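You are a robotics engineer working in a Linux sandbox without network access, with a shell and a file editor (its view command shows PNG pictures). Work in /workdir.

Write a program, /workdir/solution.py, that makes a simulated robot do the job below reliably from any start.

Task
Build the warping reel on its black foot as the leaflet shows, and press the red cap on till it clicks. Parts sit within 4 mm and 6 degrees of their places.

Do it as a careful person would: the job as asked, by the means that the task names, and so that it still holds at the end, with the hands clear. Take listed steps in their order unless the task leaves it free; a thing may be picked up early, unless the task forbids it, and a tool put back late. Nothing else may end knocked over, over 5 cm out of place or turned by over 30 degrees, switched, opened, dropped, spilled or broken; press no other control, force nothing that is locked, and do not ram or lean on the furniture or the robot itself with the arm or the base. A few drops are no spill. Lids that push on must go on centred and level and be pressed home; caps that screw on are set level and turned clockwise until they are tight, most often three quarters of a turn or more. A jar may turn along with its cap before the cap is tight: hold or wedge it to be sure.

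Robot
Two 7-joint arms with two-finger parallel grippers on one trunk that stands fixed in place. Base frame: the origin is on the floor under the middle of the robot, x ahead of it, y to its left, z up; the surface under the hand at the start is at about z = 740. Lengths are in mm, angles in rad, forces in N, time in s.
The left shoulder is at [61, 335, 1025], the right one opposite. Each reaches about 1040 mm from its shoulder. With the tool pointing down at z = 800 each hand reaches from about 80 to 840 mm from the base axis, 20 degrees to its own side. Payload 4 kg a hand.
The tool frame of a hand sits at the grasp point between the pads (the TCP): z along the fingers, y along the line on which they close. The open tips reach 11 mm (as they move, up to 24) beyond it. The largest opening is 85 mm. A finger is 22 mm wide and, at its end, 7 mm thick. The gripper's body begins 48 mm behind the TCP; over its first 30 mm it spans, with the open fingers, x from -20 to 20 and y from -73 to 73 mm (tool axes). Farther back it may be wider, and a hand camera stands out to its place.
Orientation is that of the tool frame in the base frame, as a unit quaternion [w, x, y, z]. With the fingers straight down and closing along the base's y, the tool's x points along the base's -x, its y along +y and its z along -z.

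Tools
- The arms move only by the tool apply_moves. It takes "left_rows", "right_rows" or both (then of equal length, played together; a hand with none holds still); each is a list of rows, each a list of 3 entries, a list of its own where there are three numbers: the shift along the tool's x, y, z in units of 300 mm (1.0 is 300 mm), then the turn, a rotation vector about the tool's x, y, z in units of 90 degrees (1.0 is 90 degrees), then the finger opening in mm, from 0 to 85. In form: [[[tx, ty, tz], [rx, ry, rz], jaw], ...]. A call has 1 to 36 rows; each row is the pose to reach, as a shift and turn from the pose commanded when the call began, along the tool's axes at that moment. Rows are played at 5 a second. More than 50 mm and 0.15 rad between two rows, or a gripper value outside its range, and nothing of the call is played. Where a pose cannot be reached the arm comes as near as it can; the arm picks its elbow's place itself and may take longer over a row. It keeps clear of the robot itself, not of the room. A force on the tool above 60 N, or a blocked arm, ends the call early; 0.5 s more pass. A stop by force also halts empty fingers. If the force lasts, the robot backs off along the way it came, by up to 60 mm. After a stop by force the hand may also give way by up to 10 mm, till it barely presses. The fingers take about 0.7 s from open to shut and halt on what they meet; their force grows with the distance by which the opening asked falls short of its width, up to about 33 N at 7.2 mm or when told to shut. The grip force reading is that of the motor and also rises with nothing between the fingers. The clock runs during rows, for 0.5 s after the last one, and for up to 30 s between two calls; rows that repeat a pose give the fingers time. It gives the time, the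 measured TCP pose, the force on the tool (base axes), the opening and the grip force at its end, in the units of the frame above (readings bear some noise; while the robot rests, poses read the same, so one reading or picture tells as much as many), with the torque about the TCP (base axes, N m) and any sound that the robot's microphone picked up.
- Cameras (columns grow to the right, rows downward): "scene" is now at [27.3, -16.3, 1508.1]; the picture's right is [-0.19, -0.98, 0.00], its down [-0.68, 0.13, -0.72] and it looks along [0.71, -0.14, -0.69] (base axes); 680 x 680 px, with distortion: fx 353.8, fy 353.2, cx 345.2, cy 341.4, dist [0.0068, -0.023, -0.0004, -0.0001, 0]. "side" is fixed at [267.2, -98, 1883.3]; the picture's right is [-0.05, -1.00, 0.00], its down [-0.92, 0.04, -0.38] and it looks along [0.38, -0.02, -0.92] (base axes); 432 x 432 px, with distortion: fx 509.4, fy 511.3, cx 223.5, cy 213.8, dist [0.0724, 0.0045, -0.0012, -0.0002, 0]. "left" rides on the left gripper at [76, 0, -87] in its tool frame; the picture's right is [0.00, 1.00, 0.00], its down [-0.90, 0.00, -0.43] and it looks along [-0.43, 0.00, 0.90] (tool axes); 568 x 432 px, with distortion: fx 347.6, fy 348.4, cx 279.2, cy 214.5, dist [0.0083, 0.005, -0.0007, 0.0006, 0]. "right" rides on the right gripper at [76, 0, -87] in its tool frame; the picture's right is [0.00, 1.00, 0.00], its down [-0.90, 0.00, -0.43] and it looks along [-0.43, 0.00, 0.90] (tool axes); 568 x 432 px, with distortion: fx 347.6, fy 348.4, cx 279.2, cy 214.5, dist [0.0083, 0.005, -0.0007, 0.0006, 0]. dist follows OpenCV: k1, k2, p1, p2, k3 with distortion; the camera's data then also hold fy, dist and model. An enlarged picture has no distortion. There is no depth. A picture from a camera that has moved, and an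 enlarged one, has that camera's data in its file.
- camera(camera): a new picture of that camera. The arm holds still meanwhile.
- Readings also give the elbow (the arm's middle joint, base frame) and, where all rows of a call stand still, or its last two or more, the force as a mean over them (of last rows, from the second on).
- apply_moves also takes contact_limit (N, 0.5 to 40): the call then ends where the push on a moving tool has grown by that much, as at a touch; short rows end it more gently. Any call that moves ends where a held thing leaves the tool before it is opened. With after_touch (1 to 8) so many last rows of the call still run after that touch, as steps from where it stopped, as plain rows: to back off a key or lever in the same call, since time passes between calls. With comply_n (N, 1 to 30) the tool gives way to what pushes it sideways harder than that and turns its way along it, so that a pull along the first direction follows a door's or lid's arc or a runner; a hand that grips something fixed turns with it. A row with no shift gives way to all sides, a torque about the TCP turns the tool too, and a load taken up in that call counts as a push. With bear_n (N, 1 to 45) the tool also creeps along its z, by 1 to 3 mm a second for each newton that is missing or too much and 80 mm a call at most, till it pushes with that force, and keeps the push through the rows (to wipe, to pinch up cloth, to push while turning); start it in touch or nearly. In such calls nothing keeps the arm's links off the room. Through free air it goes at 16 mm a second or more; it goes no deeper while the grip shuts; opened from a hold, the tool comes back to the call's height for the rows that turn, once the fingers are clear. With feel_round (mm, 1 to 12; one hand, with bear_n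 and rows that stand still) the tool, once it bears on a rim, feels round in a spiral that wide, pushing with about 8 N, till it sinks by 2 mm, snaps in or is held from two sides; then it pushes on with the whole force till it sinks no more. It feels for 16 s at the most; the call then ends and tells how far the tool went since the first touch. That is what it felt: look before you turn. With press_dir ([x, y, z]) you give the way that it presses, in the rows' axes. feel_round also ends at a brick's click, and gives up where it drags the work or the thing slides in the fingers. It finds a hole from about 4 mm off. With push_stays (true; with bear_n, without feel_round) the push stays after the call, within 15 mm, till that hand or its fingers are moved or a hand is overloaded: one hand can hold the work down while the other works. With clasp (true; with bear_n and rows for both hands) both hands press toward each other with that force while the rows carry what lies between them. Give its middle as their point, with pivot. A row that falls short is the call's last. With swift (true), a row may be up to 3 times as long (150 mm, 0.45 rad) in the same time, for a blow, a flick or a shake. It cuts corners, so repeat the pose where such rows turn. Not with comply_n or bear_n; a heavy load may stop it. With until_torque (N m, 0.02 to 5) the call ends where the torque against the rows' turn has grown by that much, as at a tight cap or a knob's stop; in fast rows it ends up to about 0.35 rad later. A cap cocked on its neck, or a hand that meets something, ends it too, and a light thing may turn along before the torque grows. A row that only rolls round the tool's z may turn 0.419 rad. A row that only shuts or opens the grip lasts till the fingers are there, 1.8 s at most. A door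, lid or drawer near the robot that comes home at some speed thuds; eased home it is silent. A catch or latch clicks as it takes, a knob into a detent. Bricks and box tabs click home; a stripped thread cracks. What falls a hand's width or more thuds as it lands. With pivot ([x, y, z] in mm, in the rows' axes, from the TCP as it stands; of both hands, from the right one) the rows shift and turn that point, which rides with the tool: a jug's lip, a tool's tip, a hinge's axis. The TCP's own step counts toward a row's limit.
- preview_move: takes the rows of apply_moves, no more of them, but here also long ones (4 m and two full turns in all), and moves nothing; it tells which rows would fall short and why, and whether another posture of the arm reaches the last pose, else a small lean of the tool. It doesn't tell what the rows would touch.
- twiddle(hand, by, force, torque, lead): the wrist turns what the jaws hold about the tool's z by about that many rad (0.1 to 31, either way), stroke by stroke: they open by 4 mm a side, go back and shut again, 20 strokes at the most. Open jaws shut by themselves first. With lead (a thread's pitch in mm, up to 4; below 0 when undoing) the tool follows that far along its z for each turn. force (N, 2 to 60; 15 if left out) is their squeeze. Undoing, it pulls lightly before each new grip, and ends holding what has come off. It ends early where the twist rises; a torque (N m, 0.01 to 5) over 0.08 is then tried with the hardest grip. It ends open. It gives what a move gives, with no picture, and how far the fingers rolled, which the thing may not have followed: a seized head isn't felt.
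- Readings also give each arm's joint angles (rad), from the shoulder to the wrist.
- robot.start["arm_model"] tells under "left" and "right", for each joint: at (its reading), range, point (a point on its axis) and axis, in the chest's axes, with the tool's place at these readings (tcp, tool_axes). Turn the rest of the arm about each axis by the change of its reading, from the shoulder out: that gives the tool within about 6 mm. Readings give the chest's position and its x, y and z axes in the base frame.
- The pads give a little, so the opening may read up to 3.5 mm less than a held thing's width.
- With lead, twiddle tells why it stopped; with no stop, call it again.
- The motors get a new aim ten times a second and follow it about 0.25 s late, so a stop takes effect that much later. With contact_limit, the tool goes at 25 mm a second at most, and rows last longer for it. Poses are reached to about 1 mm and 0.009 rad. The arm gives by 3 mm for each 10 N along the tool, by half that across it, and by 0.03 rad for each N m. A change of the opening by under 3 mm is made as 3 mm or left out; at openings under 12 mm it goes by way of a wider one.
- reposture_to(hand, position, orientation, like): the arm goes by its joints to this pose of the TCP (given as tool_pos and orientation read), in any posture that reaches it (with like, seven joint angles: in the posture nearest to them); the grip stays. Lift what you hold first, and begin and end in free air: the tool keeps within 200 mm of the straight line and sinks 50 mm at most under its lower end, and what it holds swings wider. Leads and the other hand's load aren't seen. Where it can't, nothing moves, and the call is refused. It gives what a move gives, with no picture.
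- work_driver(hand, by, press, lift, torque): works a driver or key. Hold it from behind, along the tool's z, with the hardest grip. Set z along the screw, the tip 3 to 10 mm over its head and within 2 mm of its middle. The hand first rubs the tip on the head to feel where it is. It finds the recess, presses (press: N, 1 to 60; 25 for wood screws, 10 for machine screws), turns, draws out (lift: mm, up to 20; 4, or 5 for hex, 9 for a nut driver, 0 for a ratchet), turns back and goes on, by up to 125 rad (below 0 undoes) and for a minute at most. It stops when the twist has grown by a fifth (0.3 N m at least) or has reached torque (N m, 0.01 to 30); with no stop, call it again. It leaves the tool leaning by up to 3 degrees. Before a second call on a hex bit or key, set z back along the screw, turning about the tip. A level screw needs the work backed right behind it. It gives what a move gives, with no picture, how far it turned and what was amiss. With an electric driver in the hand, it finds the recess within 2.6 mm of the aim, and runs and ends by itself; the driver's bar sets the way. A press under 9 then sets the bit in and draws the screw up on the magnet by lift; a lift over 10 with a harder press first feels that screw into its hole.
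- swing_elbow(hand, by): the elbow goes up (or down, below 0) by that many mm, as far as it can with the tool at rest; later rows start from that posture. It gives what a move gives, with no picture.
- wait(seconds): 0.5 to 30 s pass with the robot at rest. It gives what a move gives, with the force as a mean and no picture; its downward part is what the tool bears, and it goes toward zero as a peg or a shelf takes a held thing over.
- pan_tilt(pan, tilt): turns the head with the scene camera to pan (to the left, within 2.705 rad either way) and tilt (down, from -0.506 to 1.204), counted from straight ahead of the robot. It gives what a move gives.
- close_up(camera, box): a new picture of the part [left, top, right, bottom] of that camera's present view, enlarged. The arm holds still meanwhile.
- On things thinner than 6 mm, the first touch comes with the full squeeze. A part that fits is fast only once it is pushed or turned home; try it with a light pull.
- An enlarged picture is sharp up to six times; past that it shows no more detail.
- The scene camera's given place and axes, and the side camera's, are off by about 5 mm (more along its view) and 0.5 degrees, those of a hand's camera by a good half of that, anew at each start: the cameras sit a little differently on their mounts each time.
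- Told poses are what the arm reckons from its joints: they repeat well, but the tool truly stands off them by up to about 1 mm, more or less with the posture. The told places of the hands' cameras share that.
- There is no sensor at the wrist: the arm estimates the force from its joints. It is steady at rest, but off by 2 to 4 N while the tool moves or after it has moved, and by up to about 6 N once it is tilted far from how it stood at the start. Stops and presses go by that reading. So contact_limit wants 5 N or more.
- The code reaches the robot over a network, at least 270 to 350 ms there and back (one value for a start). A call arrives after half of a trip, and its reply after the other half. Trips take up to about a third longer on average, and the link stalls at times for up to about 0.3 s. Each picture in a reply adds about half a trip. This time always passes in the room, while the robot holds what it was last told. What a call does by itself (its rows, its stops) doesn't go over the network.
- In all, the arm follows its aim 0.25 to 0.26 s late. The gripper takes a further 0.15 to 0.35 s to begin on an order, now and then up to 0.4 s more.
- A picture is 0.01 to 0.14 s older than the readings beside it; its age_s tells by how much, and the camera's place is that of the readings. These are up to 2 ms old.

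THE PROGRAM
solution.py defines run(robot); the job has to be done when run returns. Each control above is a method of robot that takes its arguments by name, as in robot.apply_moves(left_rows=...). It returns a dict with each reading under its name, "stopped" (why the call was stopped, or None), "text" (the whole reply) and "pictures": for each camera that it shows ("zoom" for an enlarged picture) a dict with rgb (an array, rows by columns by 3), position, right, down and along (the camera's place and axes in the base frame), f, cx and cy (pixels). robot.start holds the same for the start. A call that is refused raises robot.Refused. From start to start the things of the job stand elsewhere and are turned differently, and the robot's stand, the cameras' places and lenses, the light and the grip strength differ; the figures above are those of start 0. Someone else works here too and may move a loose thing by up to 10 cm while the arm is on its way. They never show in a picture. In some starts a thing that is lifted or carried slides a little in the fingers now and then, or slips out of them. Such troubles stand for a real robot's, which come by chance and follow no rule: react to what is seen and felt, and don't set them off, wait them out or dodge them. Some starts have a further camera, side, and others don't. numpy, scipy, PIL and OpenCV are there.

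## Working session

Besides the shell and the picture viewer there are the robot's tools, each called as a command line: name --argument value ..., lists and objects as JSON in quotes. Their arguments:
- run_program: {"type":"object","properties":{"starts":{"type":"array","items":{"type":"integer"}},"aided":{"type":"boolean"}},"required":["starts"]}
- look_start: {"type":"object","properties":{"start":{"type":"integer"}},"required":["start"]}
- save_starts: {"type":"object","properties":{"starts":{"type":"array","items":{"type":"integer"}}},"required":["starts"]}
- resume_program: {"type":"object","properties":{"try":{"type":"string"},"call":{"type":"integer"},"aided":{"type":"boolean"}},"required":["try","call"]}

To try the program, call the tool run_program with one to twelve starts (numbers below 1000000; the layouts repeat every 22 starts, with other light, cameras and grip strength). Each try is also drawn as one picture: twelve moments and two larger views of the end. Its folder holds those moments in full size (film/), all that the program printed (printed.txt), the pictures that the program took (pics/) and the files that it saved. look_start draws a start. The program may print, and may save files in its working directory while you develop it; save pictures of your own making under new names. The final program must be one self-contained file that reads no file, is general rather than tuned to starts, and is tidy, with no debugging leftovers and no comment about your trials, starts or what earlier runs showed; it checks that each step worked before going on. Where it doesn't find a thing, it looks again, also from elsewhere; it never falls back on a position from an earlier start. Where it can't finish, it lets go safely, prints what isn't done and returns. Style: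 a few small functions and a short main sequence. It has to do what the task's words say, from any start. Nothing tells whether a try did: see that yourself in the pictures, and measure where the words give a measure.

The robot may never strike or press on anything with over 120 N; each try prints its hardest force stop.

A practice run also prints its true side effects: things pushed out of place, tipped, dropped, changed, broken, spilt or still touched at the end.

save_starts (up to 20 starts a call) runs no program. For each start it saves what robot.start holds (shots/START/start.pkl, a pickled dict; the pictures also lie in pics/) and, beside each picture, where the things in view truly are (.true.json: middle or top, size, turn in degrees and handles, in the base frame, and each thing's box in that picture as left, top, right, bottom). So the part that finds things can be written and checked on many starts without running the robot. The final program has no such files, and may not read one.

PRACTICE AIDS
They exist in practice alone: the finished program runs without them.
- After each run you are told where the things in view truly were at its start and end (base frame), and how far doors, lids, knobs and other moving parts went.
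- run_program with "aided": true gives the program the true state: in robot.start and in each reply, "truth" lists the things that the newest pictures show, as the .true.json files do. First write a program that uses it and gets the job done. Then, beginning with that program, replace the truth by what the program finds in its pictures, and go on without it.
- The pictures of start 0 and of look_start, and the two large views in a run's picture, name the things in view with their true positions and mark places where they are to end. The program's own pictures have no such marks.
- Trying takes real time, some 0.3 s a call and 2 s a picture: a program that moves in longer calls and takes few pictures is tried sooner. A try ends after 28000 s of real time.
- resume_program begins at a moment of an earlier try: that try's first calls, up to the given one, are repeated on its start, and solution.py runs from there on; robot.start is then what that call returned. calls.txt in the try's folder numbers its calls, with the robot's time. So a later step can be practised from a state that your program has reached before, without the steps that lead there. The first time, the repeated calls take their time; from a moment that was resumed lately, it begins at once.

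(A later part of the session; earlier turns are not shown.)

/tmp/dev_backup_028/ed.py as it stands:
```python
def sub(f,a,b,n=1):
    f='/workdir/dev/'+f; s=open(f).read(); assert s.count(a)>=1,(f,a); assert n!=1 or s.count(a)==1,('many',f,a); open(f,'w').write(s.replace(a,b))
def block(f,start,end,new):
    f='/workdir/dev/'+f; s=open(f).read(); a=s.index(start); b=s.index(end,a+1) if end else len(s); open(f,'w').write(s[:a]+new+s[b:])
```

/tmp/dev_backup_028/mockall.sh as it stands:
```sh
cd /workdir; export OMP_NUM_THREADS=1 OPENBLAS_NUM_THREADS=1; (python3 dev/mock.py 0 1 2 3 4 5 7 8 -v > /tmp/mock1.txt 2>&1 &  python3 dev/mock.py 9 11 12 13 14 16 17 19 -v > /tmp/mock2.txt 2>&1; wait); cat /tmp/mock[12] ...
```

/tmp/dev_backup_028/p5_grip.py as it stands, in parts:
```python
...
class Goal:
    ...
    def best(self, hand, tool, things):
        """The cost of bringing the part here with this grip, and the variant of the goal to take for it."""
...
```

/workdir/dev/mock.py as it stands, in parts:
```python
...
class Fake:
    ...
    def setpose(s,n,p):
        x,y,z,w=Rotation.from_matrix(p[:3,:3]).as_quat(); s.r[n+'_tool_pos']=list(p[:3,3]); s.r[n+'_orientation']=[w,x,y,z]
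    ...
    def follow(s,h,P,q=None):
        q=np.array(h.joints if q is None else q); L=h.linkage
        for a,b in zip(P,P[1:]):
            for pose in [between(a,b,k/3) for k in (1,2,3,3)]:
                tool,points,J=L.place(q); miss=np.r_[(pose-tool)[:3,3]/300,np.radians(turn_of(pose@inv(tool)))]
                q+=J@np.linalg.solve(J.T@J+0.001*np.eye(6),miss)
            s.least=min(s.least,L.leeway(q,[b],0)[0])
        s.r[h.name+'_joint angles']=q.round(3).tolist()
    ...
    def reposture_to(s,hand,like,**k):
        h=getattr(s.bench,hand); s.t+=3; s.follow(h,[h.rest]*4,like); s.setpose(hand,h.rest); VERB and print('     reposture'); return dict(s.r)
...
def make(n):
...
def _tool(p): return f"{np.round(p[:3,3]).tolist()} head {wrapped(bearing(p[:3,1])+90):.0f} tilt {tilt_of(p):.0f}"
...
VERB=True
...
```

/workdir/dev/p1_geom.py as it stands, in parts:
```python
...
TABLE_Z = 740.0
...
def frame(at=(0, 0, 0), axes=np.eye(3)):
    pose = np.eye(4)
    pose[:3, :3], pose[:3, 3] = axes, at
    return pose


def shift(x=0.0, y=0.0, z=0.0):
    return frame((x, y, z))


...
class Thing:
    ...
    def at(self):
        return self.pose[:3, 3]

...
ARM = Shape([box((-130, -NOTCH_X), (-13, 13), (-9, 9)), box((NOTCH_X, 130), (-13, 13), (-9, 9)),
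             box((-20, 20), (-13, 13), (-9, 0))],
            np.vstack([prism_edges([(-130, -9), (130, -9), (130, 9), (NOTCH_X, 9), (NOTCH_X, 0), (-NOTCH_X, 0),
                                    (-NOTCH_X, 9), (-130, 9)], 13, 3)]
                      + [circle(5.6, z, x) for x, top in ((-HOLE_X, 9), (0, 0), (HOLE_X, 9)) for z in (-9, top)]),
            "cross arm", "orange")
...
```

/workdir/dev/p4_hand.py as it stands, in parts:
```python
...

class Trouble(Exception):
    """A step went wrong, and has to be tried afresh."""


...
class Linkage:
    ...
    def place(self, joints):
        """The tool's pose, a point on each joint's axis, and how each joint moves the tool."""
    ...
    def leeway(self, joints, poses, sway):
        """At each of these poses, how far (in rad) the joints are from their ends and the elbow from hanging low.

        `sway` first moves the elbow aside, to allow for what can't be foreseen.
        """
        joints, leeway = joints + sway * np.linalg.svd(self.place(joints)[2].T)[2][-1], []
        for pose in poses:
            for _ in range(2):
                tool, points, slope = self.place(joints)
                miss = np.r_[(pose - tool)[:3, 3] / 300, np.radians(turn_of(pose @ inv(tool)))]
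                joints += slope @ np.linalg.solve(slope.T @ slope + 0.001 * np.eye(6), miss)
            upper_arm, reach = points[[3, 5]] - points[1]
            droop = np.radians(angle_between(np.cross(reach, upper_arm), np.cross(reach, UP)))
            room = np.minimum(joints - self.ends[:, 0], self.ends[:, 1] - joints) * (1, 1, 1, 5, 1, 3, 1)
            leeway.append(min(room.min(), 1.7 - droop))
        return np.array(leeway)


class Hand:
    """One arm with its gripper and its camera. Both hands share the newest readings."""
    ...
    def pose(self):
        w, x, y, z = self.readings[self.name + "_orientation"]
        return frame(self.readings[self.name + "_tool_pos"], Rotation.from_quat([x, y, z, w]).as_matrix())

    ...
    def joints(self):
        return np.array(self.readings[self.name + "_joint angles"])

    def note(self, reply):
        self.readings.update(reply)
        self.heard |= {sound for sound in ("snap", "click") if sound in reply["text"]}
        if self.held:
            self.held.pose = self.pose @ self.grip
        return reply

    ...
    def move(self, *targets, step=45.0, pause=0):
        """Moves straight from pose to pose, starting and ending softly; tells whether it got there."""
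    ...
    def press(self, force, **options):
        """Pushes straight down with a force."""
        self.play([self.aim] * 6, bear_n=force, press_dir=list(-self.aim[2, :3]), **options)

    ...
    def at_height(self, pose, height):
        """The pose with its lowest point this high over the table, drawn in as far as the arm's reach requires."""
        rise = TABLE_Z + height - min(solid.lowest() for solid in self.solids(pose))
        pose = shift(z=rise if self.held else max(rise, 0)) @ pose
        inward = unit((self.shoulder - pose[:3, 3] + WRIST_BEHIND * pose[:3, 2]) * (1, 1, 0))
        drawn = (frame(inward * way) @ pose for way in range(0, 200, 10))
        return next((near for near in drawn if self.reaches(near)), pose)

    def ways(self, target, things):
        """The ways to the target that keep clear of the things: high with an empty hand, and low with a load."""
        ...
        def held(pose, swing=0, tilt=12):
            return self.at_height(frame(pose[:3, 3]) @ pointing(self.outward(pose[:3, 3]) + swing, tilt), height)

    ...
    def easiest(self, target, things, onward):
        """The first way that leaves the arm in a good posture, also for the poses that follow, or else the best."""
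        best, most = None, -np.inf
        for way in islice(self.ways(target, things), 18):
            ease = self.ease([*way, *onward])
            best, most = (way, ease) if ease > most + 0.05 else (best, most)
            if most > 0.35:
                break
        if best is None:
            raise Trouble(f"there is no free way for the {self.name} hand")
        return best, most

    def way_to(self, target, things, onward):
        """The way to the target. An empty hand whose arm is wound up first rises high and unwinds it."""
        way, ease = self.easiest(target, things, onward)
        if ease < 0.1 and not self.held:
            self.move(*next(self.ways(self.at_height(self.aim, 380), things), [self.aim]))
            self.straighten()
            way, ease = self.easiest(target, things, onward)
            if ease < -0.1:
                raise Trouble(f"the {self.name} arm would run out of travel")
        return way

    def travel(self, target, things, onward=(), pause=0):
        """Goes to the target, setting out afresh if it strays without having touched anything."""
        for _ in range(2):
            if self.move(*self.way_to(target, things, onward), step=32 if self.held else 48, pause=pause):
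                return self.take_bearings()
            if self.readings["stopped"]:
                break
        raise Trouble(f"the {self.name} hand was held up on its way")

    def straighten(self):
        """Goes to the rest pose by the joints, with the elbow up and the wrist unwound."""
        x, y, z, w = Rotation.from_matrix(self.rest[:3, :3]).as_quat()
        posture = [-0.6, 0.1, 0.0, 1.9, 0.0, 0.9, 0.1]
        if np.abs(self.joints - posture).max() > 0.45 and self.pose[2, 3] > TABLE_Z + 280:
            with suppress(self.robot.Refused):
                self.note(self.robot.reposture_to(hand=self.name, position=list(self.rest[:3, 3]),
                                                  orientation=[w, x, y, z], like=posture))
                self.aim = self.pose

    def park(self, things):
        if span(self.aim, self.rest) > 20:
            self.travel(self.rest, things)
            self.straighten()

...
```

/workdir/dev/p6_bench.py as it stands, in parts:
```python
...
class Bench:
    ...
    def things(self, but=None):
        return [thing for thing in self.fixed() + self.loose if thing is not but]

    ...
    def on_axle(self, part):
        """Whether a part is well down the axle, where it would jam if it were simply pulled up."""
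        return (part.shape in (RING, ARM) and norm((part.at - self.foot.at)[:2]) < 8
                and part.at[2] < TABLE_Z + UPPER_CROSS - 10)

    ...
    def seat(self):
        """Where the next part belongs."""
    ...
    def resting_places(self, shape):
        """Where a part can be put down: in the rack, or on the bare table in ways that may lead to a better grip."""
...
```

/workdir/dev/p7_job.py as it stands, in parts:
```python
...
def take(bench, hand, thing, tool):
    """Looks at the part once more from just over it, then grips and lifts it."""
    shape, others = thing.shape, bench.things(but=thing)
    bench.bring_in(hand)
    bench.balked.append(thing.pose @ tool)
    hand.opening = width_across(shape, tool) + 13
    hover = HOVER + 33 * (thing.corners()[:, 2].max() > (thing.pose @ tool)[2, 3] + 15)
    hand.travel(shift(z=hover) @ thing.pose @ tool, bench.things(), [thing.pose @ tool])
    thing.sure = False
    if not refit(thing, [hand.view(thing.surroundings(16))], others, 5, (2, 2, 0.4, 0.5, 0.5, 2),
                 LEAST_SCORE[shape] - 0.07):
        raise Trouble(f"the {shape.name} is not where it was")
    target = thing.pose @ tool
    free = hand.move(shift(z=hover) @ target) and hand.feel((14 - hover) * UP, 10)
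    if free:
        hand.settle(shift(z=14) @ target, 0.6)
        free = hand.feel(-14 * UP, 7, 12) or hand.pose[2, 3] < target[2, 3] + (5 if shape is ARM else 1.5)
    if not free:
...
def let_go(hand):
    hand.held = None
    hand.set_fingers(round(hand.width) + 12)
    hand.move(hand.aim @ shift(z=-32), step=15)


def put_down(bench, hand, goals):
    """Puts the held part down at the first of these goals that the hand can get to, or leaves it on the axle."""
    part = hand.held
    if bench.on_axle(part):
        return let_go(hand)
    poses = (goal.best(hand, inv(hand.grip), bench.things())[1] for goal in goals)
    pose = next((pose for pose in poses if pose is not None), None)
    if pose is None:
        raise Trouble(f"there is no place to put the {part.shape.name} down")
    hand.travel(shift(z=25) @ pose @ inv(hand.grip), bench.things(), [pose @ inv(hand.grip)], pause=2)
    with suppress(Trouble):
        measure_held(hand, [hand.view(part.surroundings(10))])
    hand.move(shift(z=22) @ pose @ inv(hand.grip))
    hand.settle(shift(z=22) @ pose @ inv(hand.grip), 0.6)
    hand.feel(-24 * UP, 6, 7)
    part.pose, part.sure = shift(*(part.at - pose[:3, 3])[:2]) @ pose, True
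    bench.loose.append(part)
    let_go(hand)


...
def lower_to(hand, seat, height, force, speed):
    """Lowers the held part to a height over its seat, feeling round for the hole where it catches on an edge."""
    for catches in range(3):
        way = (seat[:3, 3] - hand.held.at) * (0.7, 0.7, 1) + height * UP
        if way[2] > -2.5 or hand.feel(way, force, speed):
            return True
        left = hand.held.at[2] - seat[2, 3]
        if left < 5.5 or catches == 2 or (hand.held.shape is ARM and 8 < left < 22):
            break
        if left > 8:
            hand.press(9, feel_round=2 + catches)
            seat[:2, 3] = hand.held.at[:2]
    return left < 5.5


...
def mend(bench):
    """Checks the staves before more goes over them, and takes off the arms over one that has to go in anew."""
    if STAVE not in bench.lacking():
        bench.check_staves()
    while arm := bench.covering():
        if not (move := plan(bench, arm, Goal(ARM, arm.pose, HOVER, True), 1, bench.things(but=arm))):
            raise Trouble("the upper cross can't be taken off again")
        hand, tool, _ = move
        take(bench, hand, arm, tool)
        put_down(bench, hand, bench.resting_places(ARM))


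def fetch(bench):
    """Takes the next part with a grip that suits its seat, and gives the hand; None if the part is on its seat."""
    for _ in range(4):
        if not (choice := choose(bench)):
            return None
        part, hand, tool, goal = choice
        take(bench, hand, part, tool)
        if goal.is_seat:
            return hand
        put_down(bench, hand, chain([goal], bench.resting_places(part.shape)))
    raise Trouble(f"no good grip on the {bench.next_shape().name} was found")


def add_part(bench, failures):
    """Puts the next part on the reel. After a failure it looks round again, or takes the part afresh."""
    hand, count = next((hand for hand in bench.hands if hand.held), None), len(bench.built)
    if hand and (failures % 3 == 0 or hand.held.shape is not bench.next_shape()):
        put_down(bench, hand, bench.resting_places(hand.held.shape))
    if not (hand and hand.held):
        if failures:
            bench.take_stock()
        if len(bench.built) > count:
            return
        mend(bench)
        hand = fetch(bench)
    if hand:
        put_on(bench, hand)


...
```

```bash
cd /workdir; cp -r dev /tmp/dev_backup_031; cat > /tmp/e1.py <<'E'
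from ed import *
block('p4_hand.py','    def way_to(','    def travel(','''    def way_to(self, target, things, onward):
        """The way to the target. An arm that is wound up first rises high and unwinds."""
        way, ease = self.easiest(target, things, onward)
        if ease < (-0.2 if self.held else 0.1):
            self.move(*next(self.ways(self.at_height(self.aim, 380), things), [self.aim]))
            self.straighten()
            way, ease = self.easiest(target, things, onward)
            if ease < -0.1 and not self.held:
                raise Trouble(f"the {self.name} arm would run out of travel")
        return way

''')
block('p4_hand.py','    def straighten(','    def park(','''    def straighten(self):
        """Goes by the joints to the rest pose, or with a load high over it, with the elbow up and the wrist unwound."""
        rest, height = (self.at_height(self.rest, 380), 370) if self.held else (self.rest, 280)
        x, y, z, w = Rotation.from_matrix(rest[:3, :3]).as_quat()
        posture = [-0.6, 0.1, 0.0, 1.9, 0.0, 0.9, 0.1]
        if np.abs(self.joints - posture).max() > 0.45 and self.pose[2, 3] > TABLE_Z + height:
            with suppress(self.robot.Refused):
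                self.note(self.robot.reposture_to(hand=self.name, position=list(rest[:3, 3]),
                                                  orientation=[w, x, y, z], like=posture))
                self.aim = self.pose

''')
sub('p7_job.py','''    hand.travel(shift(z=hover) @ thing.pose @ tool, bench.things(), [thing.pose @ tool])
    thing.sure = False
''','''    onward = [thing.pose @ tool, hand.at_height(thing.pose @ tool, 220)]
    hand.travel(shift(z=hover) @ onward[0], bench.things(), onward)
    if hand.ease(onward) < 0.1:
        hand.travel(shift(z=hover) @ onward[0], bench.things(), onward)
    thing.sure = False
''')
E
PYTHONPATH=dev python3 /tmp/e1.py; cat > /tmp/t20.py <<'E'
import sys
src=open('/workdir/dev/mock.py').read().split("VERB=True")[0]; exec(src); VERB=False
r,b=make(14); h=b.left
for q in ([0.733, 0.791, 0.532, 1.847, 1.585, -0.103, -2.082],[0.609, 0.756, 0.353, 1.845, 1.105, -0.009, -1.538],[0.737, 0.796, 0.394, 1.761, 0.176, 0.079, -0.717]):
    p=h.linkage.place(np.array(q))[0]; r.r['left_joint angles']=q; r.setpose('left',p); h.readings.update(r.r); h.aim=p; h.opening=39
    g=shift(z=-45)@p
    print(np.round(p[:3,3]),'ease',h.ease([g]),h.ease([g,h.at_height(g,220)]))
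E
python3 /tmp/t20.py; sed -n 1,70p dev/mock.py
```

```text
[659. 164. 818.] ease 0.6966332365397085 0.27928241202609394
[659. 162. 818.] ease 1.2025245551599246 1.2025245551599246
[659. 106. 817.] ease 1.305459455862747 1.305459455862747
# kinematic dry run of the planner on saved layouts (no pictures, perception replaced by the truth)
exec(open('/workdir/dev/env.py').read())
import time,sys
class Fake:
    class Refused(Exception): pass
    def __init__(s,start): s.start=start; s.r={k:v for k,v in start.items() if k!='pictures'}; s.t=0; s.rows=0; s.bench=None
    def setpose(s,n,p):
        x,y,z,w=Rotation.from_matrix(p[:3,:3]).as_quat(); s.r[n+'_tool_pos']=list(p[:3,3]); s.r[n+'_orientation']=[w,x,y,z]
    def apply_moves(s,**k):
        for h in s.bench.hands:
            rows=k.get(h.name+'_rows')
            if rows:
                assert len(rows)<=36
                P=[h.aim]+[h.aim@frame(np.array(r[0])*300,turn(*np.array(r[1])*90)[:3,:3]) for r in rows]
                for a,b in zip(P,P[1:]):
                    w=inv(a)@b; assert norm(w[:3,3])<=50 and norm(turn_of(w))<=8.59,(norm(w[:3,3]),norm(turn_of(w)))
                s.follow(h,P); s.setpose(h.name,P[-1]); s.t+=len(rows)/5+0.85
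                j=rows[-1][2]; s.r[h.name+'_gripper_width']=j if j>0 else s.w
        s.r['text']='snap' if 'bear_n' in k else ''; s.r['stopped']=None
        return dict(s.r)
    def follow(s,h,P,q=None):
        q=np.array(h.joints if q is None else q); L=h.linkage
        for a,b in zip(P,P[1:]):
            for pose in [between(a,b,k/3) for k in (1,2,3,3)]:
                tool,points,J=L.place(q); miss=np.r_[(pose-tool)[:3,3]/300,np.radians(turn_of(pose@inv(tool)))]
                q+=J@np.linalg.solve(J.T@J+0.001*np.eye(6),miss)
            s.least=min(s.least,L.leeway(q,[b],0)[0])
        s.r[h.name+'_joint angles']=q.round(3).tolist()
    least=9
    def reposture_to(s,hand,like,**k):
        h=getattr(s.bench,hand); s.t+=3; s.follow(h,[h.rest]*4,like); s.setpose(hand,h.rest); VERB and print('     reposture'); return dict(s.r)
    def swing_elbow(s,**k): return dict(s.r)
def layout(n):
    T={}
    for f in sorted(glob.glob(f'/workdir/shots/{n}/pics/*.true.json')):
        for t in json.load(open(f))['things']: T[t['name']+str(np.round(t['centre']))]=t
    return list(T.values())
def make(n):
    st=pickle.load(open(f'/workdir/shots/{n}/start.pkl','rb')); r=Fake(st); b=Bench(r); r.bench=b; L=layout(n)
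    if not L: return None
    v=View(st['pictures']['scene']); b.overview=v; b.table=table_outline(v); foot=find_foot(v); b.leaflet=find_leaflet(v.keep_to(b.table),foot)
    for t in L:
        c=t['centre']; nm=t['name']
        if nm=='reel foot': b.foot=Thing(FOOT,shift(*c[:2],740))
        if nm=='stave rack': b.rack=Thing(RACK,shift(*c[:2],740)@turn(z=t['yaw']+90))
        sh={'cross arm':ARM,'reel stave':STAVE,'white bearing ring':RING,'red end cap':CAP}.get(nm)
        if sh: b.loose.append(Thing(sh,frame(c)@turn(z=t['yaw'])@turn(x=t['tilt'])))
    if b.foot is None: b.foot=foot
    sv=[t for t in L if t['name']=='reel stave']
    if b.rack is None and len(sv)==4: b.rack=Thing(RACK,shift(*np.mean([t['centre'] for t in sv],0)[:2],740)@turn(z=wrapped(sv[0]['yaw']+90,90))@shift(-39))
    move_all([b.leaflet],frame(b.foot.at-foot.at))
    for h in b.hands: r.setpose(h.name,h.rest); r.reposture_to(h.name,[-0.6,0.1,0,1.9,0,0.9,0.1]); h.readings.update(r.r); h.aim=h.rest
    board=[t for t in b.loose if t.shape is ARM]; c=np.mean([t.at for t in board],0)
    b.board=Thing(Shape([box((-120,120),(-110,110),(0,6))]),shift(*c[:2],740))
    return r,b
Hand.view=lambda s,p=None:type('V',(),{'keep_to':lambda s,t:s})()
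refit=lambda *a:True
measure_held=lambda *a:None
Bench.follow_foot=Bench.follow_arms=lambda *a:None
Bench.check_staves=lambda b:[h.park(b.things()) for h in b.hands]
Bench.survey=lambda b:[h.park(b.things()) for h in b.hands]
Bench.is_bare=lambda b,t:t.clearance(b.things()+[b.board])>=30
def _scan(b,views,shape,sure=False):
    new=[Thing(t.shape,t.pose) for t in b.loose if t.shape is shape]
    for t in new: t.sure=True
    b.loose=[t for t in b.loose if t.shape is not shape]+new
Bench.scan=_scan
Bench.check_seat=lambda b,v,sure,seat:b.built.append(Thing(b.next_shape(),seat)) or []
_take=take
def _tool(p): return f"{np.round(p[:3,3]).tolist()} head {wrapped(bearing(p[:3,1])+90):.0f} tilt {tilt_of(p):.0f}"
```

```bash
cd /workdir; cat > /tmp/e2.py <<'E'
from ed import *
sub('p7_job.py','''    hand.travel(shift(z=hover) @ onward[0], bench.things(), onward)
    if hand.ease(onward) < 0.1:
        hand.travel(shift(z=hover) @ onward[0], bench.things(), onward)
''','''    for _ in range(2):
        hand.travel(shift(z=hover) @ onward[0], bench.things(), onward)
        if hand.ease(onward) > GOOD_EASE:
            break
''')
sub('p4_hand.py','if most > 0.35:','if most > GOOD_EASE:')
sub('p4_hand.py','''class Trouble(Exception):''','''GOOD_EASE = 0.35


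class Trouble(Exception):''')
# put_down with a fall-back
sub('p7_job.py','''def put_down(bench, hand, goals):
    """Puts the held part down at the first of these goals that the hand can get to, or leaves it on the axle."""
    part = hand.held
    if bench.on_axle(part):
        return let_go(hand)
    poses = (goal.best(hand, inv(hand.grip), bench.things())[1] for goal in goals)
''','''def put_down(bench, hand, *goals):
    """Puts the held part down at a goal or the first place that the hand can get to, or leaves it on the axle."""
    part = hand.held
    if bench.on_axle(part):
        return let_go(hand)
    goals = chain(goals, bench.resting_places(part.shape))
    poses = (goal.best(hand, inv(hand.grip), bench.things())[1] for goal in goals)
''')
sub('p7_job.py','put_down(bench, hand, bench.resting_places(ARM))','put_down(bench, hand)')
sub('p7_job.py','put_down(bench, hand, chain([goal], bench.resting_places(part.shape)))','put_down(bench, hand, goal)')
sub('p7_job.py','put_down(bench, hand, bench.resting_places(hand.held.shape))','put_down(bench, hand)',2)
E
PYTHONPATH=dev python3 /tmp/e2.py; ls runs/031_start244 | head -80 | tr '\n' ' '; cat dev/env.py
```

```text
calls.txt film film.png ov_007_scan.jpg ov_031_scan.jpg ov_035_scan.jpg ov_037_take.jpg ov_049_seat.jpg ov_063_seated.jpg ov_070_scan.jpg ov_072_take.jpg ov_085_seat.jpg ov_097_seated.jpg ov_099_take.jpg ov_101_scan.jpg ov_105_scan.jpg ov_107_take.jpg ov_115_seat.jpg ov_131_seated.jpg ov_137_scan.jpg ov_139_take.jpg ov_147_seat.jpg ov_157_seated.jpg ov_159_take.jpg ov_168_seat.jpg ov_174_seated.jpg ov_176_take.jpg ov_189_seat.jpg ov_199_seated.jpg ov_201_scan.jpg ov_205_scan.jpg ov_207_take.jpg ov_218_seat.jpg ov_228_seated.jpg ov_232_scan.jpg ov_234_take.jpg ov_244_seat.jpg ov_254_seated.jpg ov_260_scan.jpg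 ov_262_take.jpg ov_270_seat.jpg ov_280_seated.jpg ov_284_take.jpg ov_293_seat.jpg ov_306_seated.jpg ov_313_scan.jpg ov_315_take.jpg ov_327_scan.jpg ov_331_scan.jpg ov_339_scan.jpg ov_343_take.jpg ov_355_seat.jpg ov_368_seat.jpg ov_389_seat.jpg pics printed.txt solution.py st_007_scan_ARM.pkl st_007_scan_CAP.pkl st_007_scan_RING.pkl st_007_scan_STAVE.pkl st_031_scan_ARM.pkl st_031_scan_CAP.pkl st_031_scan_RING.pkl st_031_scan_STAVE.pkl st_035_scan_RING.pkl st_037_take.pkl st_049_held.pkl st_063_seated.pkl st_070_scan_ARM.pkl st_072_take.pkl st_085_held.pkl st_097_seated.pkl st_099_take.pkl st_101_scan_ARM.pkl st_101_scan_CAP.pkl st_101_scan_RING.pkl st_101_scan_STAVE.pkl st_105_scan_ARM.pkl st_107_take.pkl import glob
for _f in sorted(glob.glob('/workdir/dev/p[0-9]_*.py'))+['/workdir/dev/dbg.py']: exec(compile(open(_f).read(),_f,'exec'))
```

```bash
cd /workdir; cat > /tmp/e3.py <<'E'
from ed import *
sub('p7_job.py','''    """Puts the held part down at a goal or the first place that the hand can get to, or leaves it on the axle."""
    part = hand.held
    if bench.on_axle(part):
        return let_go(hand)
    goals = chain(goals, bench.resting_places(part.shape))
    poses = (goal.best(hand, inv(hand.grip), bench.things())[1] for goal in goals)
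''','''    """Puts the held part down at a goal or the first place that the hand can get to, or leaves it on the axle.

    Where a part has slid up between the fingers, they may have to touch the table before it does.
    """
    part = hand.held
    if bench.on_axle(part):
        return let_go(hand)
    poses = (goal.best(hand, inv(hand.grip) @ shift(z=-slid), bench.things())[1]
             for slid in (0, 10) for goal in chain(goals, bench.resting_places(part.shape)))
''')
sub('p7_job.py','''    for catches in range(3):
        way =''','''    meant = seat[:2, 3].copy()
    for catches in range(3):
        way =''')
sub('p7_job.py','''            hand.press(9, feel_round=2 + catches)
''','''            hand.press(9, feel_round=2 + catches)
            if norm(hand.held.at[:2] - meant) > 8:
                break
''')
E
PYTHONPATH=dev python3 /tmp/e3.py; python3 - <<'E'
import re
s=open('/workdir/dev/mock.py').read()
print(s[s.index('def _tool(p)'):])
E
time bash dev/mockall.sh
```

```text
def _tool(p): return f"{np.round(p[:3,3]).tolist()} head {wrapped(bearing(p[:3,1])+90):.0f} tilt {tilt_of(p):.0f}"
def take(b,h,t,tool):
    b.robot.w=width_across(t.shape,tool); VERB and print('  take',desc(t),h.name,_tool(t.pose@tool)); _take(b,h,t,tool)
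_lg=let_go
def let_go(h): VERB and print('     put',desc(h.held),_tool(h.pose)); _lg(h)
VERB=True
if __name__=='__main__':
    VERB='-v' in sys.argv
    for n in [int(a) for a in sys.argv[1:] if a.isdigit()]:
        m=make(n)
        if not m: continue
        r,b=m; t0=time.process_time(); print('start',n,'foot',b.foot.at[:2],[sum(t.shape is s for t in b.loose) for s in (ARM,STAVE,RING,CAP)],b.rack is not None)
        if not b.rack: continue
        going=True
        for h in b.hands:
            b.bring_in(h)
            for swing, tilt, distance in ((0, 45, 300), (45, 58, 230), (0, 28, 290), (-45, 58, 230)):
                for pose in h.viewpoints(b.foot.at + 80 * UP, b.things(), (distance, distance + 40), swing, tilts=(tilt, tilt + 10)): h.travel(pose,b.things())
        print('     calib least',round(r.least,2),round(r.t)); r.least=9
        while going and len(b.built)<10:
            t1=time.process_time(); going=persist(r,partial(add_part,b),2); VERB and print('     cpu',round(time.process_time()-t1,1),'least',round(r.least,2)); r.least=9
        for h in b.hands: persist(r,partial(stand_back,b,h),3)
        print('   built',len(b.built),'yaw',b.parts(ARM) and round(bearing(b.parts(ARM)[0].pose[:3,0])),'robot s',round(r.t),'cpu',round(time.process_time()-t0),flush=True)

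R R 0: R 0.7 | 0.92 R 0.58 0.65 1.16 1.41 1.28 1.28 0.97 1.0 R 1.13 R    built 10 yaw -80 robot s 468 cpu 11
R R 1: 0.62 | 0.37 R 0.7 R 0.53 R 1.29 1.55 1.32 1.43 0.8 R 0.89 R 1.23 R    built 10 yaw -65 robot s 491 cpu 17
R R 2: R 0.68 | 0.89 R 0.57 0.64 1.19 0.99 1.38 1.39 1.05 1.07 R 1.32 R    built 10 yaw 95 robot s 465 cpu 14
R R 3: 0.6 | 1.07 0.47 0.54 1.26 1.27 1.08 1.16 0.8 R 0.83 R 0.97 R    built 10 yaw -75 robot s 462 cpu 11
R R 4: 0.57 | 1.1 R 0.65 0.72 R 1.35 1.26 1.14 1.22 R 0.94 R 0.88 R 0.88 R    built 10 yaw -70 robot s 471 cpu 11
R R 5: 0.68 | 0.44 R 0.57 0.65 1.08 1.44 1.29 1.37 0.56 R 0.84 R 1.18 R    built 10 yaw -65 robot s 469 cpu 15
R R 7: R 0.48 | 0.49 R 0.56 0.63 R 1.21 1.43 1.23 1.31 R 1.09 0.7 R 0.69 R    built 10 yaw 105 robot s 474 cpu 14
R R 8: 0.57 | 1.05 0.91 1.0 R 1.08 1.38 1.07 1.16 1.31 1.09 R 0.86 R    built 10 yaw -45 robot s 457 cpu 10
R R 9: 0.61 | 0.77 0.78 0.91 R 1.11 1.37 1.16 1.24 R 1.25 0.4 R 0.4 R    built 10 yaw -55 robot s 463 cpu 12
R R 11: 0.53 | 1.07 R 0.63 0.7 R 1.23 1.29 1.13 1.2 R 1.05 0.92 R 0.92 R    built 10 yaw -70 robot s 471 cpu 11
R R 12: R 0.59 | 0.59 R 0.58 R 0.52 R 1.49 1.5 1.28 1.56 R 0.52 R 0.7 R 0.74 R    built 10 yaw -80 robot s 508 cpu 23
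R R 13: 0.59 | 0.41 R 0.51 0.58 1.09 1.44 1.3 1.37 0.31 R 0.3 R R -0.07    built 10 yaw -75 robot s 475 cpu 18
R R 14: R 0.68 | 0.58 0.57 0.65 1.2 0.98 1.24 1.31 1.01 1.04 R 1.09 R    built 10 yaw -80 robot s 476 cpu 16
R R 16: R 0.48 | 0.73 R 0.6 0.55 1.07 1.55 1.55 1.24 R 0.33 R 0.77 R R 0.41 R    built 10 yaw -75 robot s 499 cpu 15
R R 17: 0.67 | 0.62 R 0.93 R 0.31 R 0.99 1.53 1.24 1.32 0.39 R 0.96 R 1.14 R    built 10 yaw -60 robot s 477 cpu 20
R R 19: 0.65 | 0.44 R 0.54 1.01 R 1.06 1.41 1.19 1.27 1.11 R 0.63 R 0.63 R    built 10 yaw 125 robot s 463 cpu 18
real	2m21.563s
user	4m10.416s
sys	0m0.786s
```

```bash
cd /workdir; export OMP_NUM_THREADS=1 OPENBLAS_NUM_THREADS=1; grep -A48 "^start 13" /tmp/mock2.txt | tail -18; (python3 dev/mc.py 0 1 2 3 4 5 7 8 > /tmp/mc1.txt 2>&1 & python3 dev/mc.py 9 11 12 13 14 16 17 19 > /tmp/mc2.txt 2>&1; wait); cat /tmp/mc[12].txt
```

```text
     reposture
  take cap at [ 533. -307.  749.] yaw 87.00 axis [0. 0.] right [527.0, -310.0, 768.0] head 27 tilt 20
     reposture
     put cap at [635.  -22.  939.5] yaw 90.00 axis [-0.  0.] [630.0, -25.0, 958.0] head 30 tilt 20
     cpu 3.5 least -0.07
   built 10 yaw -75 robot s 475 cpu 18
     reposture
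     reposture
start 14 foot [ 692. -118.] [4, 4, 1, 1] True
     reposture
     calib least 0.68 52
  take bearing ring at [ 711. -451.  748.] yaw -21.00 axis [-3.2 -8.4] right [705.0, -460.0, 764.0] head 54 tilt 64
     put bearing ring at [ 692.  -118.   768.5] yaw -60.00 axis [-0. -0.] [684.0, -120.0, 786.0] head 15 tilt 55
     cpu 3.6 least 0.58
  take cross arm at [714. 106. 755.] yaw 0.00 axis [0. 0.] left [661.0, 106.0, 773.0] head 0 tilt 35
     put cross arm at [ 692.  -118.   781.5] yaw -80.00 axis [0. 0.] [683.0, -66.0, 800.0] head -80 tilt 35
     cpu 3.2 least 0.57
  take cross arm at [714. 162. 755.] yaw 0.00 axis [ 0. -0.] DOWN left [661.0, 162.0, 773.0] head 0 tilt 35
0  0.62/ 0.71 135sR |  0.56/ 0.52 101s |  0.44/ 0.54 133sRR |  0.44/ 0.58 96s
1  0.64/ 0.73 139sR |  0.27/ 0.15 135sR |  0.28/ 0.26 135sRR |  0.52/ 0.51 137sRR
2  0.31/ 0.33 123sR |  0.43/ 0.54 118s |  0.89/ 0.89 106s |  0.33/ 0.35 132sRR
3  0.41/ 0.40 118sR |  0.39/ 0.30 118sR |  0.31/ 0.36 134sR |  0.39/ 0.50 131sR
4  0.45/ 0.55 107s |  0.66/ 0.34 117sR |  0.54/ 0.54 101s |  0.67/ 0.79 108s
5  0.54/ 0.56 115sR |  0.81/ 0.90 112s |  0.57/ 0.60 135sR |  0.53/ 0.57 98s
7  0.48/ 0.62 104s |  0.84/ 0.89 102s |  0.66/ 0.76 112s |  0.68/ 0.72 103s
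8  0.42/ 0.23 102s |  0.48/ 0.59 105s |  0.50/ 0.63 101s |  0.82/ 0.53 118sR
SUM 32 loaded<0: 0 <0.2: 0 empty<0: 0 mean s 117.0
9  0.82/ 0.82 107s |  0.83/ 0.83 110s |  0.59/ 0.77 105s |  0.61/ 0.68 107s
11  0.97/ 0.95 107sR |  0.44/ 0.43 101s |  0.66/ 0.44 127s |  0.57/ 0.56 105s
12  0.95/ 0.41 124sR |  0.68/ 0.53 117sR |  0.34/ 0.45 147sRR |  0.58/ 0.61 130sR
13  0.90/ 0.30 137sR |  0.47/ 0.61 141sRR |  0.42/ 0.49 131sRR |  0.41/ 0.50 124sR
14  0.46/ 0.54 115s |  0.67/ 0.80 116sR |  0.86/ 0.95 120s |  0.30/ 0.39 98s
16  0.69/ 0.82 125sR |  0.67/ 0.65 117s |  0.58/ 0.41 126sRR |  0.48/ 0.37 133sR
17  0.54/ 0.53 121sRR |  0.68/ 0.55 134sR |  0.05/ 0.33 156sRRH |  0.57/ 0.62 139sR
19  0.89/ 0.80 108s |  0.76/ 0.76 108s |  0.64/ 0.61 135sRR |  0.65/ 0.63 121s
SUM 32 loaded<0: 0 <0.2: 1 empty<0: 0 mean s 122.0
```

```bash
cd /workdir; python3 - <<'E'
s=open('/workdir/dev/mock.py').read()
s=s.replace("""    def reposture_to(s,hand,like,**k):
        h=getattr(s.bench,hand); s.t+=3; s.follow(h,[h.rest]*4,like); s.setpose(hand,h.rest); VERB and print('     reposture'); return dict(s.r)""","""    def reposture_to(s,hand,like,position=None,orientation=None):
        h=getattr(s.bench,hand); p=h.rest if position is None else frame(position,h.rest[:3,:3]); s.t+=3; l=s.least; s.follow(h,[p]*6,like); s.least=l; s.setpose(hand,p); VERB and print('     reposture',bool(h.held),s.r[hand+'_joint angles']); return dict(s.r)""")
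open('/workdir/dev/mock.py','w').write(s)
E
cat > /tmp/t21.py <<'E'
import sys
src=open('/workdir/dev/mock.py').read()
a,b=src.split("if __name__=='__main__':")
exec(a)
_ez=Hand.easiest
def ez(h,t,th,on):
    w,e=_ez(h,t,th,on); print('        easiest',h.name,bool(h.held),round(e,2),len(w),h.joints.tolist(),_tool(t)); return w,e
Hand.easiest=ez
exec("if True:"+b)
E
OMP_NUM_THREADS=1 python3 /tmp/t21.py 13 -v | tail -32
```

```text
     cpu 0.7 least 1.3
  take stave at [ 718. -340.  824.] yaw -90.00 axis [0. 0.] right [715.0, -340.0, 873.0] head 0 tilt 28
        easiest right False 1.34 5 [0.335, 0.838, -0.222, 1.099, 0.191, 0.734, -0.031] [715.0, -340.0, 948.0] head 0 tilt 28
        easiest right True 1.55 5 [-0.084, 0.634, -0.1, 1.523, 0.106, 0.5, -0.063] [501.0, -64.0, 932.0] head 30 tilt 28
     put stave at [522.95 -52.02 850.5 ] yaw -60.00 axis [-0. -0.] [521.0, -53.0, 900.0] head 30 tilt 28
     cpu 0.5 least 1.37
        easiest right False 1.57 5 [0.427, 0.371, -0.154, 1.965, 0.222, 0.328, -0.226] [400.0, -560.0, 1030.0] head -30 tilt 15
  take cross arm at [646. 264. 755.] yaw 9.00 axis [0. 0.] left [594.0, 256.0, 773.0] head 9 tilt 35
        easiest left False 0.44 5 [-0.72, 0.095, -0.115, 1.851, -0.013, 0.936, 0.09] [594.0, 256.0, 815.0] head 9 tilt 35
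        easiest left True 0.38 5 [0.876, 0.806, 0.883, 2.126, 1.07, -0.351, -1.647] [650.0, 37.0, 983.0] head -75 tilt 35
     put cross arm at [635.  -22.  919.5] yaw -75.00 axis [0. 0.] [621.0, 29.0, 938.0] head -75 tilt 35
     cpu 1.6 least 0.31
        easiest left False 0.17 8 [0.519, 0.658, 0.521, 1.453, 2.113, -1.096, -1.456] [400.0, 560.0, 1030.0] head 30 tilt 15
     reposture False [-0.611, 0.091, 0.005, 1.854, -0.03, 0.936, 0.107]
  take cross arm at [636. 319. 755.] yaw 9.00 axis [ 0. -0.] DOWN left [584.0, 311.0, 773.0] head 9 tilt 35
        easiest left False 1.1 5 [-0.611, 0.091, 0.005, 1.854, -0.03, 0.936, 0.107] [584.0, 311.0, 815.0] head 9 tilt 35
        easiest left True 1.24 5 [0.592, 0.695, 0.646, 2.19, 0.699, -0.314, -1.083] [576.0, -7.0, 983.0] head 15 tilt 35
     put cross arm at [635.  -22.  919.5] yaw 15.00 axis [ 0. -0.] DOWN [584.0, -36.0, 938.0] head 15 tilt 35
     cpu 3.5 least 0.3
        easiest left False 1.23 5 [1.212, 0.69, 0.566, 1.408, 0.245, 0.829, -1.212] [400.0, 560.0, 1030.0] head 30 tilt 15
     reposture False [-0.611, 0.091, 0.005, 1.854, -0.03, 0.936, 0.107]
        easiest right False 0.93 5 [-0.315, 0.085, 0.33, 1.864, -0.071, 0.937, 0.151] [483.0, -390.0, 834.0] head 3 tilt 28
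        easiest right False 0.73 1 [-0.656, 0.518, -0.54, 2.344, -0.732, -0.18, 1.049] [474.0, -230.0, 834.0] head 3 tilt 28
  take cap at [ 533. -307.  749.] yaw 87.00 axis [0. 0.] right [527.0, -310.0, 768.0] head 27 tilt 20
        easiest right False 0.03 1 [-0.068, 0.509, -0.514, 2.351, -1.185, -0.4, 0.975] [527.0, -310.0, 810.0] head 27 tilt 20
     reposture False [-0.611, 0.09, 0.005, 1.855, -0.03, 0.936, 0.108]
        easiest right False 1.48 5 [-0.611, 0.09, 0.005, 1.855, -0.03, 0.936, 0.108] [527.0, -310.0, 810.0] head 27 tilt 20
        easiest right True 1.49 5 [-0.292, 0.591, -0.294, 2.076, -0.078, 0.194, 0.615] [610.0, -36.0, 984.0] head 30 tilt 20
     put cap at [635.  -22.  939.5] yaw 90.00 axis [-0.  0.] [630.0, -25.0, 958.0] head 30 tilt 20
     cpu 3.8 least -0.07
        easiest right False 1.55 5 [0.451, 0.582, -0.053, 1.306, 0.023, 0.905, 0.022] [400.0, -560.0, 1030.0] head -30 tilt 15
   built 10 yaw -75 robot s 475 cpu 18
```

```bash
cd /workdir; cat dev/dbg.py | head -60; sed -n '108,124p' runs/031_start234/calls.txt | cut -c1-150; ls runs/031_start234 | grep st_ | tail -8; echo; sed -n '313,333p' runs/031_start244/calls.txt | cut -c1-120; ls runs/031_start244 | grep st_3; grep "^\[" runs/031_start244/printed.txt | grep "#31[3-9]\|#32\|#33" | cut -c1-160
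```

```text
# dev helpers: exec'd on top of the solution's namespace
import json, glob
def load(f, corr=np.eye(4), opening=None):
    d=json.load(open(f.replace('.png','.json'))); d={k:(np.array(v) if isinstance(v,list) else v) for k,v in d.items()}
    d['rgb']=cv2.imread(f)[:,:,::-1].copy(); v=View(d,corr)
    if opening is not None: v.hand=hand_at(v.pose@inv(corr)@inv(CAMERA_MOUNT),opening)
    return v
def overlay(view, things, others=(), k=1):
    im=np.clip(view.rgb,0,255).astype(np.uint8)[:,:,::-1].copy()
    if k!=1: im=cv2.resize(im,None,fx=k,fy=k,interpolation=cv2.INTER_CUBIC)
    if things:
        P,_=visible_edges(things,view,others)
        for u,v in view.pixels(P):
            cv2.circle(im,(int(round(((u+.5)*k-.5)*16)),int(round(((v+.5)*k-.5)*16))),12,(255,255,0),-1,cv2.LINE_AA,4)
    return im
def classes(view):
    im=np.zeros(view.rgb.shape,np.uint8)
    for n,c in dict(green=(0,90,0),grey=(80,80,80),tan=(110,170,200),orange=(0,120,255),red=(0,0,255),white=(255,255,255)).items(): im[view.colours[n]>0]=c
    return im
def sheet(ims,cols=3,w=568,out='/tmp/m.png'):
    ims=[cv2.resize(i,(w,int(i.shape[0]*w/i.shape[1])),interpolation=cv2.INTER_AREA) for i in ims]; h=max(i.shape[0] for i in ims)
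    W=np.zeros((h*((len(ims)+cols-1)//cols),w*cols,3),np.uint8)
    for k,i in enumerate(ims): W[(k//cols)*h:(k//cols)*h+i.shape[0],(k%cols)*w:(k%cols+1)*w]=i
    cv2.imwrite(out,W)
def desc(t): return f"{t.shape.name} at {np.round(t.at,2)} yaw {bearing(t.pose[:3,0]):.2f} axis {np.round(np.degrees(np.arcsin(np.clip(t.pose[:2,2],-1,1))),1)}{'' if t.pose[2,2]>0 else ' DOWN'}"
np.set_printoptions(precision=2,suppress=True,linewidth=170)
import pickle, os
def state(f):
    """load a st_*.pkl: returns dict with Things and Views"""
    d=pickle.load(open(f,'rb')); G=globals()
    def T(t):
        if not t: return None
        x=Thing(G[t[0]],t[1].copy()); x.sure=len(t)>2 and t[2]; return x
    views=[]
    js=sorted(glob.glob(os.path.dirname(f)+'/pics/*.json'))
    for call,corr,hand in d['views']:
        best=None
        for j in js:
            m=json.load(open(j)); e=np.abs(np.array(list(m['position'])+[m['f'],m['cx'],m['cy']])-call).sum()
            e=e+1e-6*abs(int(os.path.basename(j)[:3])-1.15*int(os.path.basename(f)[3:6]))
            if best is None or e<best[0]: best=(e,j)
        v=load(best[1].replace('.json','.png'),corr); v.file=best[1]
        if hand: v.hand=hand_at(hand[0],hand[1])
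        if d['table'] is not None: v.keep_to(d['table'])
        views.append(v)
    d['views']=views
    for k in ('foot','leaflet','rack','thing'): d[k]=T(d.get(k))
    for k in ('built','loose'): d[k]=[T(t) for t in d[k]]
    d['held']={n:T(h[1]) for n,h in d['hands'].items()}
    d['fixed']=[t for t in [d['foot'],d['leaflet'],d['rack']]+d['built'] if t]
    return d
108 326.4 s apply_moves
109 326.8 s camera
110 328.9 s apply_moves
111 329.3 s camera
112 337.1 s apply_moves
113 337.4 s camera
114 338.7 s apply_moves
115 340.8 s apply_moves
116 342.1 s apply_moves
117 344.1 s apply_moves
118 345.9 s apply_moves
119 347.8 s apply_moves
120 357.1 s apply_moves
121 358.5 s wait
122 363.2 s apply_moves
123 364.5 s wait
124 368.3 s apply_moves
st_090_take.pkl
st_102_scan_ARM.pkl
st_102_scan_CAP.pkl
st_102_scan_RING.pkl
st_102_scan_STAVE.pkl
st_106_scan_ARM.pkl
st_111_scan_ARM.pkl
st_113_take.pkl

313 761.5 s close_up
314 765.5 s apply_moves
315 765.8 s close_up
316 767.2 s apply_moves
317 769.2 s apply_moves
318 770.5 s apply_moves
319 771.7 s apply_moves
320 773.0 s apply_moves
321 774.2 s apply_moves
322 776.3 s apply_moves
323 778.1 s apply_moves
324 780.0 s apply_moves
325 784.4 s apply_moves
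326 789.0 s apply_moves
327 789.3 s close_up
328 795.6 s apply_moves
329 796.0 s close_up
330 798.2 s apply_moves
331 798.6 s close_up
332 803.5 s apply_moves
333 806.0 s reposture_to
st_306_seated.pkl
st_309_upright.pkl
st_313_scan_CAP.pkl
st_315_take.pkl
st_327_scan_ARM.pkl
st_327_scan_CAP.pkl
st_327_scan_RING.pkl
st_327_scan_STAVE.pkl
st_331_scan_CAP.pkl
st_334_upright.pkl
st_339_scan_CAP.pkl
st_343_take.pkl
st_355_held.pkl
st_368_held.pkl
st_389_held.pkl
[761s #313]    fit inspect rack [697.6, -403.7, 740.0] yaw -11.8 lean [0.0, 0.0] True 0.8
[761s #313] scan 2 cap sure
[761s #313]       cap [594.8, -400.6, 756.5] yaw 0.0 lean [0.1, 0.0] True 0.85
[761s #313] TAKE cap [594.8, -400.6, 756.5] yaw 0.0 lean [0.1, 0.0] at [588.6, -399.0, 775.1] head -14 tilt 20
[766s #315]    fit take cap [594.9, -400.5, 756.6] yaw 0.0 lean [0.0, -0.1] True 0.74
[780s #324] took right 21.6 at [589.0, -398.9, 820.0] head -14 tilt 20 [-0.005, 0.625, 0.14, 1.897, -0.103, 0.284, -0.051]
[780s #325]    stopped: stopped in row 13 (right hand): the held thing left the tool; the commanded pose is now the measured one
[784s #325] TROUBLE the cap slipped out of the fingers
[789s #327]    fit follow_foot foot [647.5, -175.8, 740.0] yaw 0.0 lean [0.0, 0.0] True 0.68
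[789s #327] scan 1 cross arm 
[789s #327] scan 1 bearing ring 
[789s #327] scan 1 cap 
[789s #327]       cap [577.5, -229.7, 751.0] yaw 0.0 lean [0.0, 0.0] False 0.8
[789s #327] scan 1 stave 
[789s #327]       rack [700.0, -407.7, 740.0] yaw -11.5 lean [-0.0, 0.0] False 0.84
[798s #331]    fit inspect rack [700.0, -404.9, 740.0] yaw -11.7 lean [-0.0, 0.0] True 0.89
[798s #331] scan 2 cap sure
[798s #331]       cap [577.5, -229.7, 751.0] yaw 0.0 lean [0.0, 0.0] False 0.0
[806s #334]    fit follow_foot foot [647.8, -176.0, 740.0] yaw -0.0 lean [0.0, 0.0] True 0.64
[806s #334]    upright? True 1 [ 661. -291.] 0.72 lean [-3.5  2.1] 0.7 glint [1.01]
[806s #334]    upright? True 1 [634. -61.] 0.8 lean [-0.9  0.8] 0.79 glint [1.01]
[806s #334]    upright? True 1 [ 763. -164.] 0.81 lean [2.1 0.2] 0.79 glint [1.02]
[806s #334]    upright? True 1 [ 533. -188.] 0.81 lean [-1.5  1.3] 0.82 glint [1.01]
[818s #336]    travel right [0.32, 0.32, 0.34, 0.78] now 0.88 [-1.77, -0.929, -2.011, 2.222, -0.862, 0.201, -0.433]
[824s #339]    fit inspect rack [700.0, -404.9, 740.0] yaw -11.7 lean [-0.0, 0.0] False 0.0
[824s #339] scan 2 cap sure
[824s #339]       cap [574.7, -228.1, 754.3] yaw 0.0 lean [0.3, 0.5] True 0.61
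[824s #339]    CPU scan 1.8
[824s #339]    CPU plan 4.4
[824s #339] TAKE cap [574.7, -228.1, 754.3] yaw 0.0 lean [0.3, 0.5] at [569.2, -237.6, 772.1] head 59 tilt 41
```

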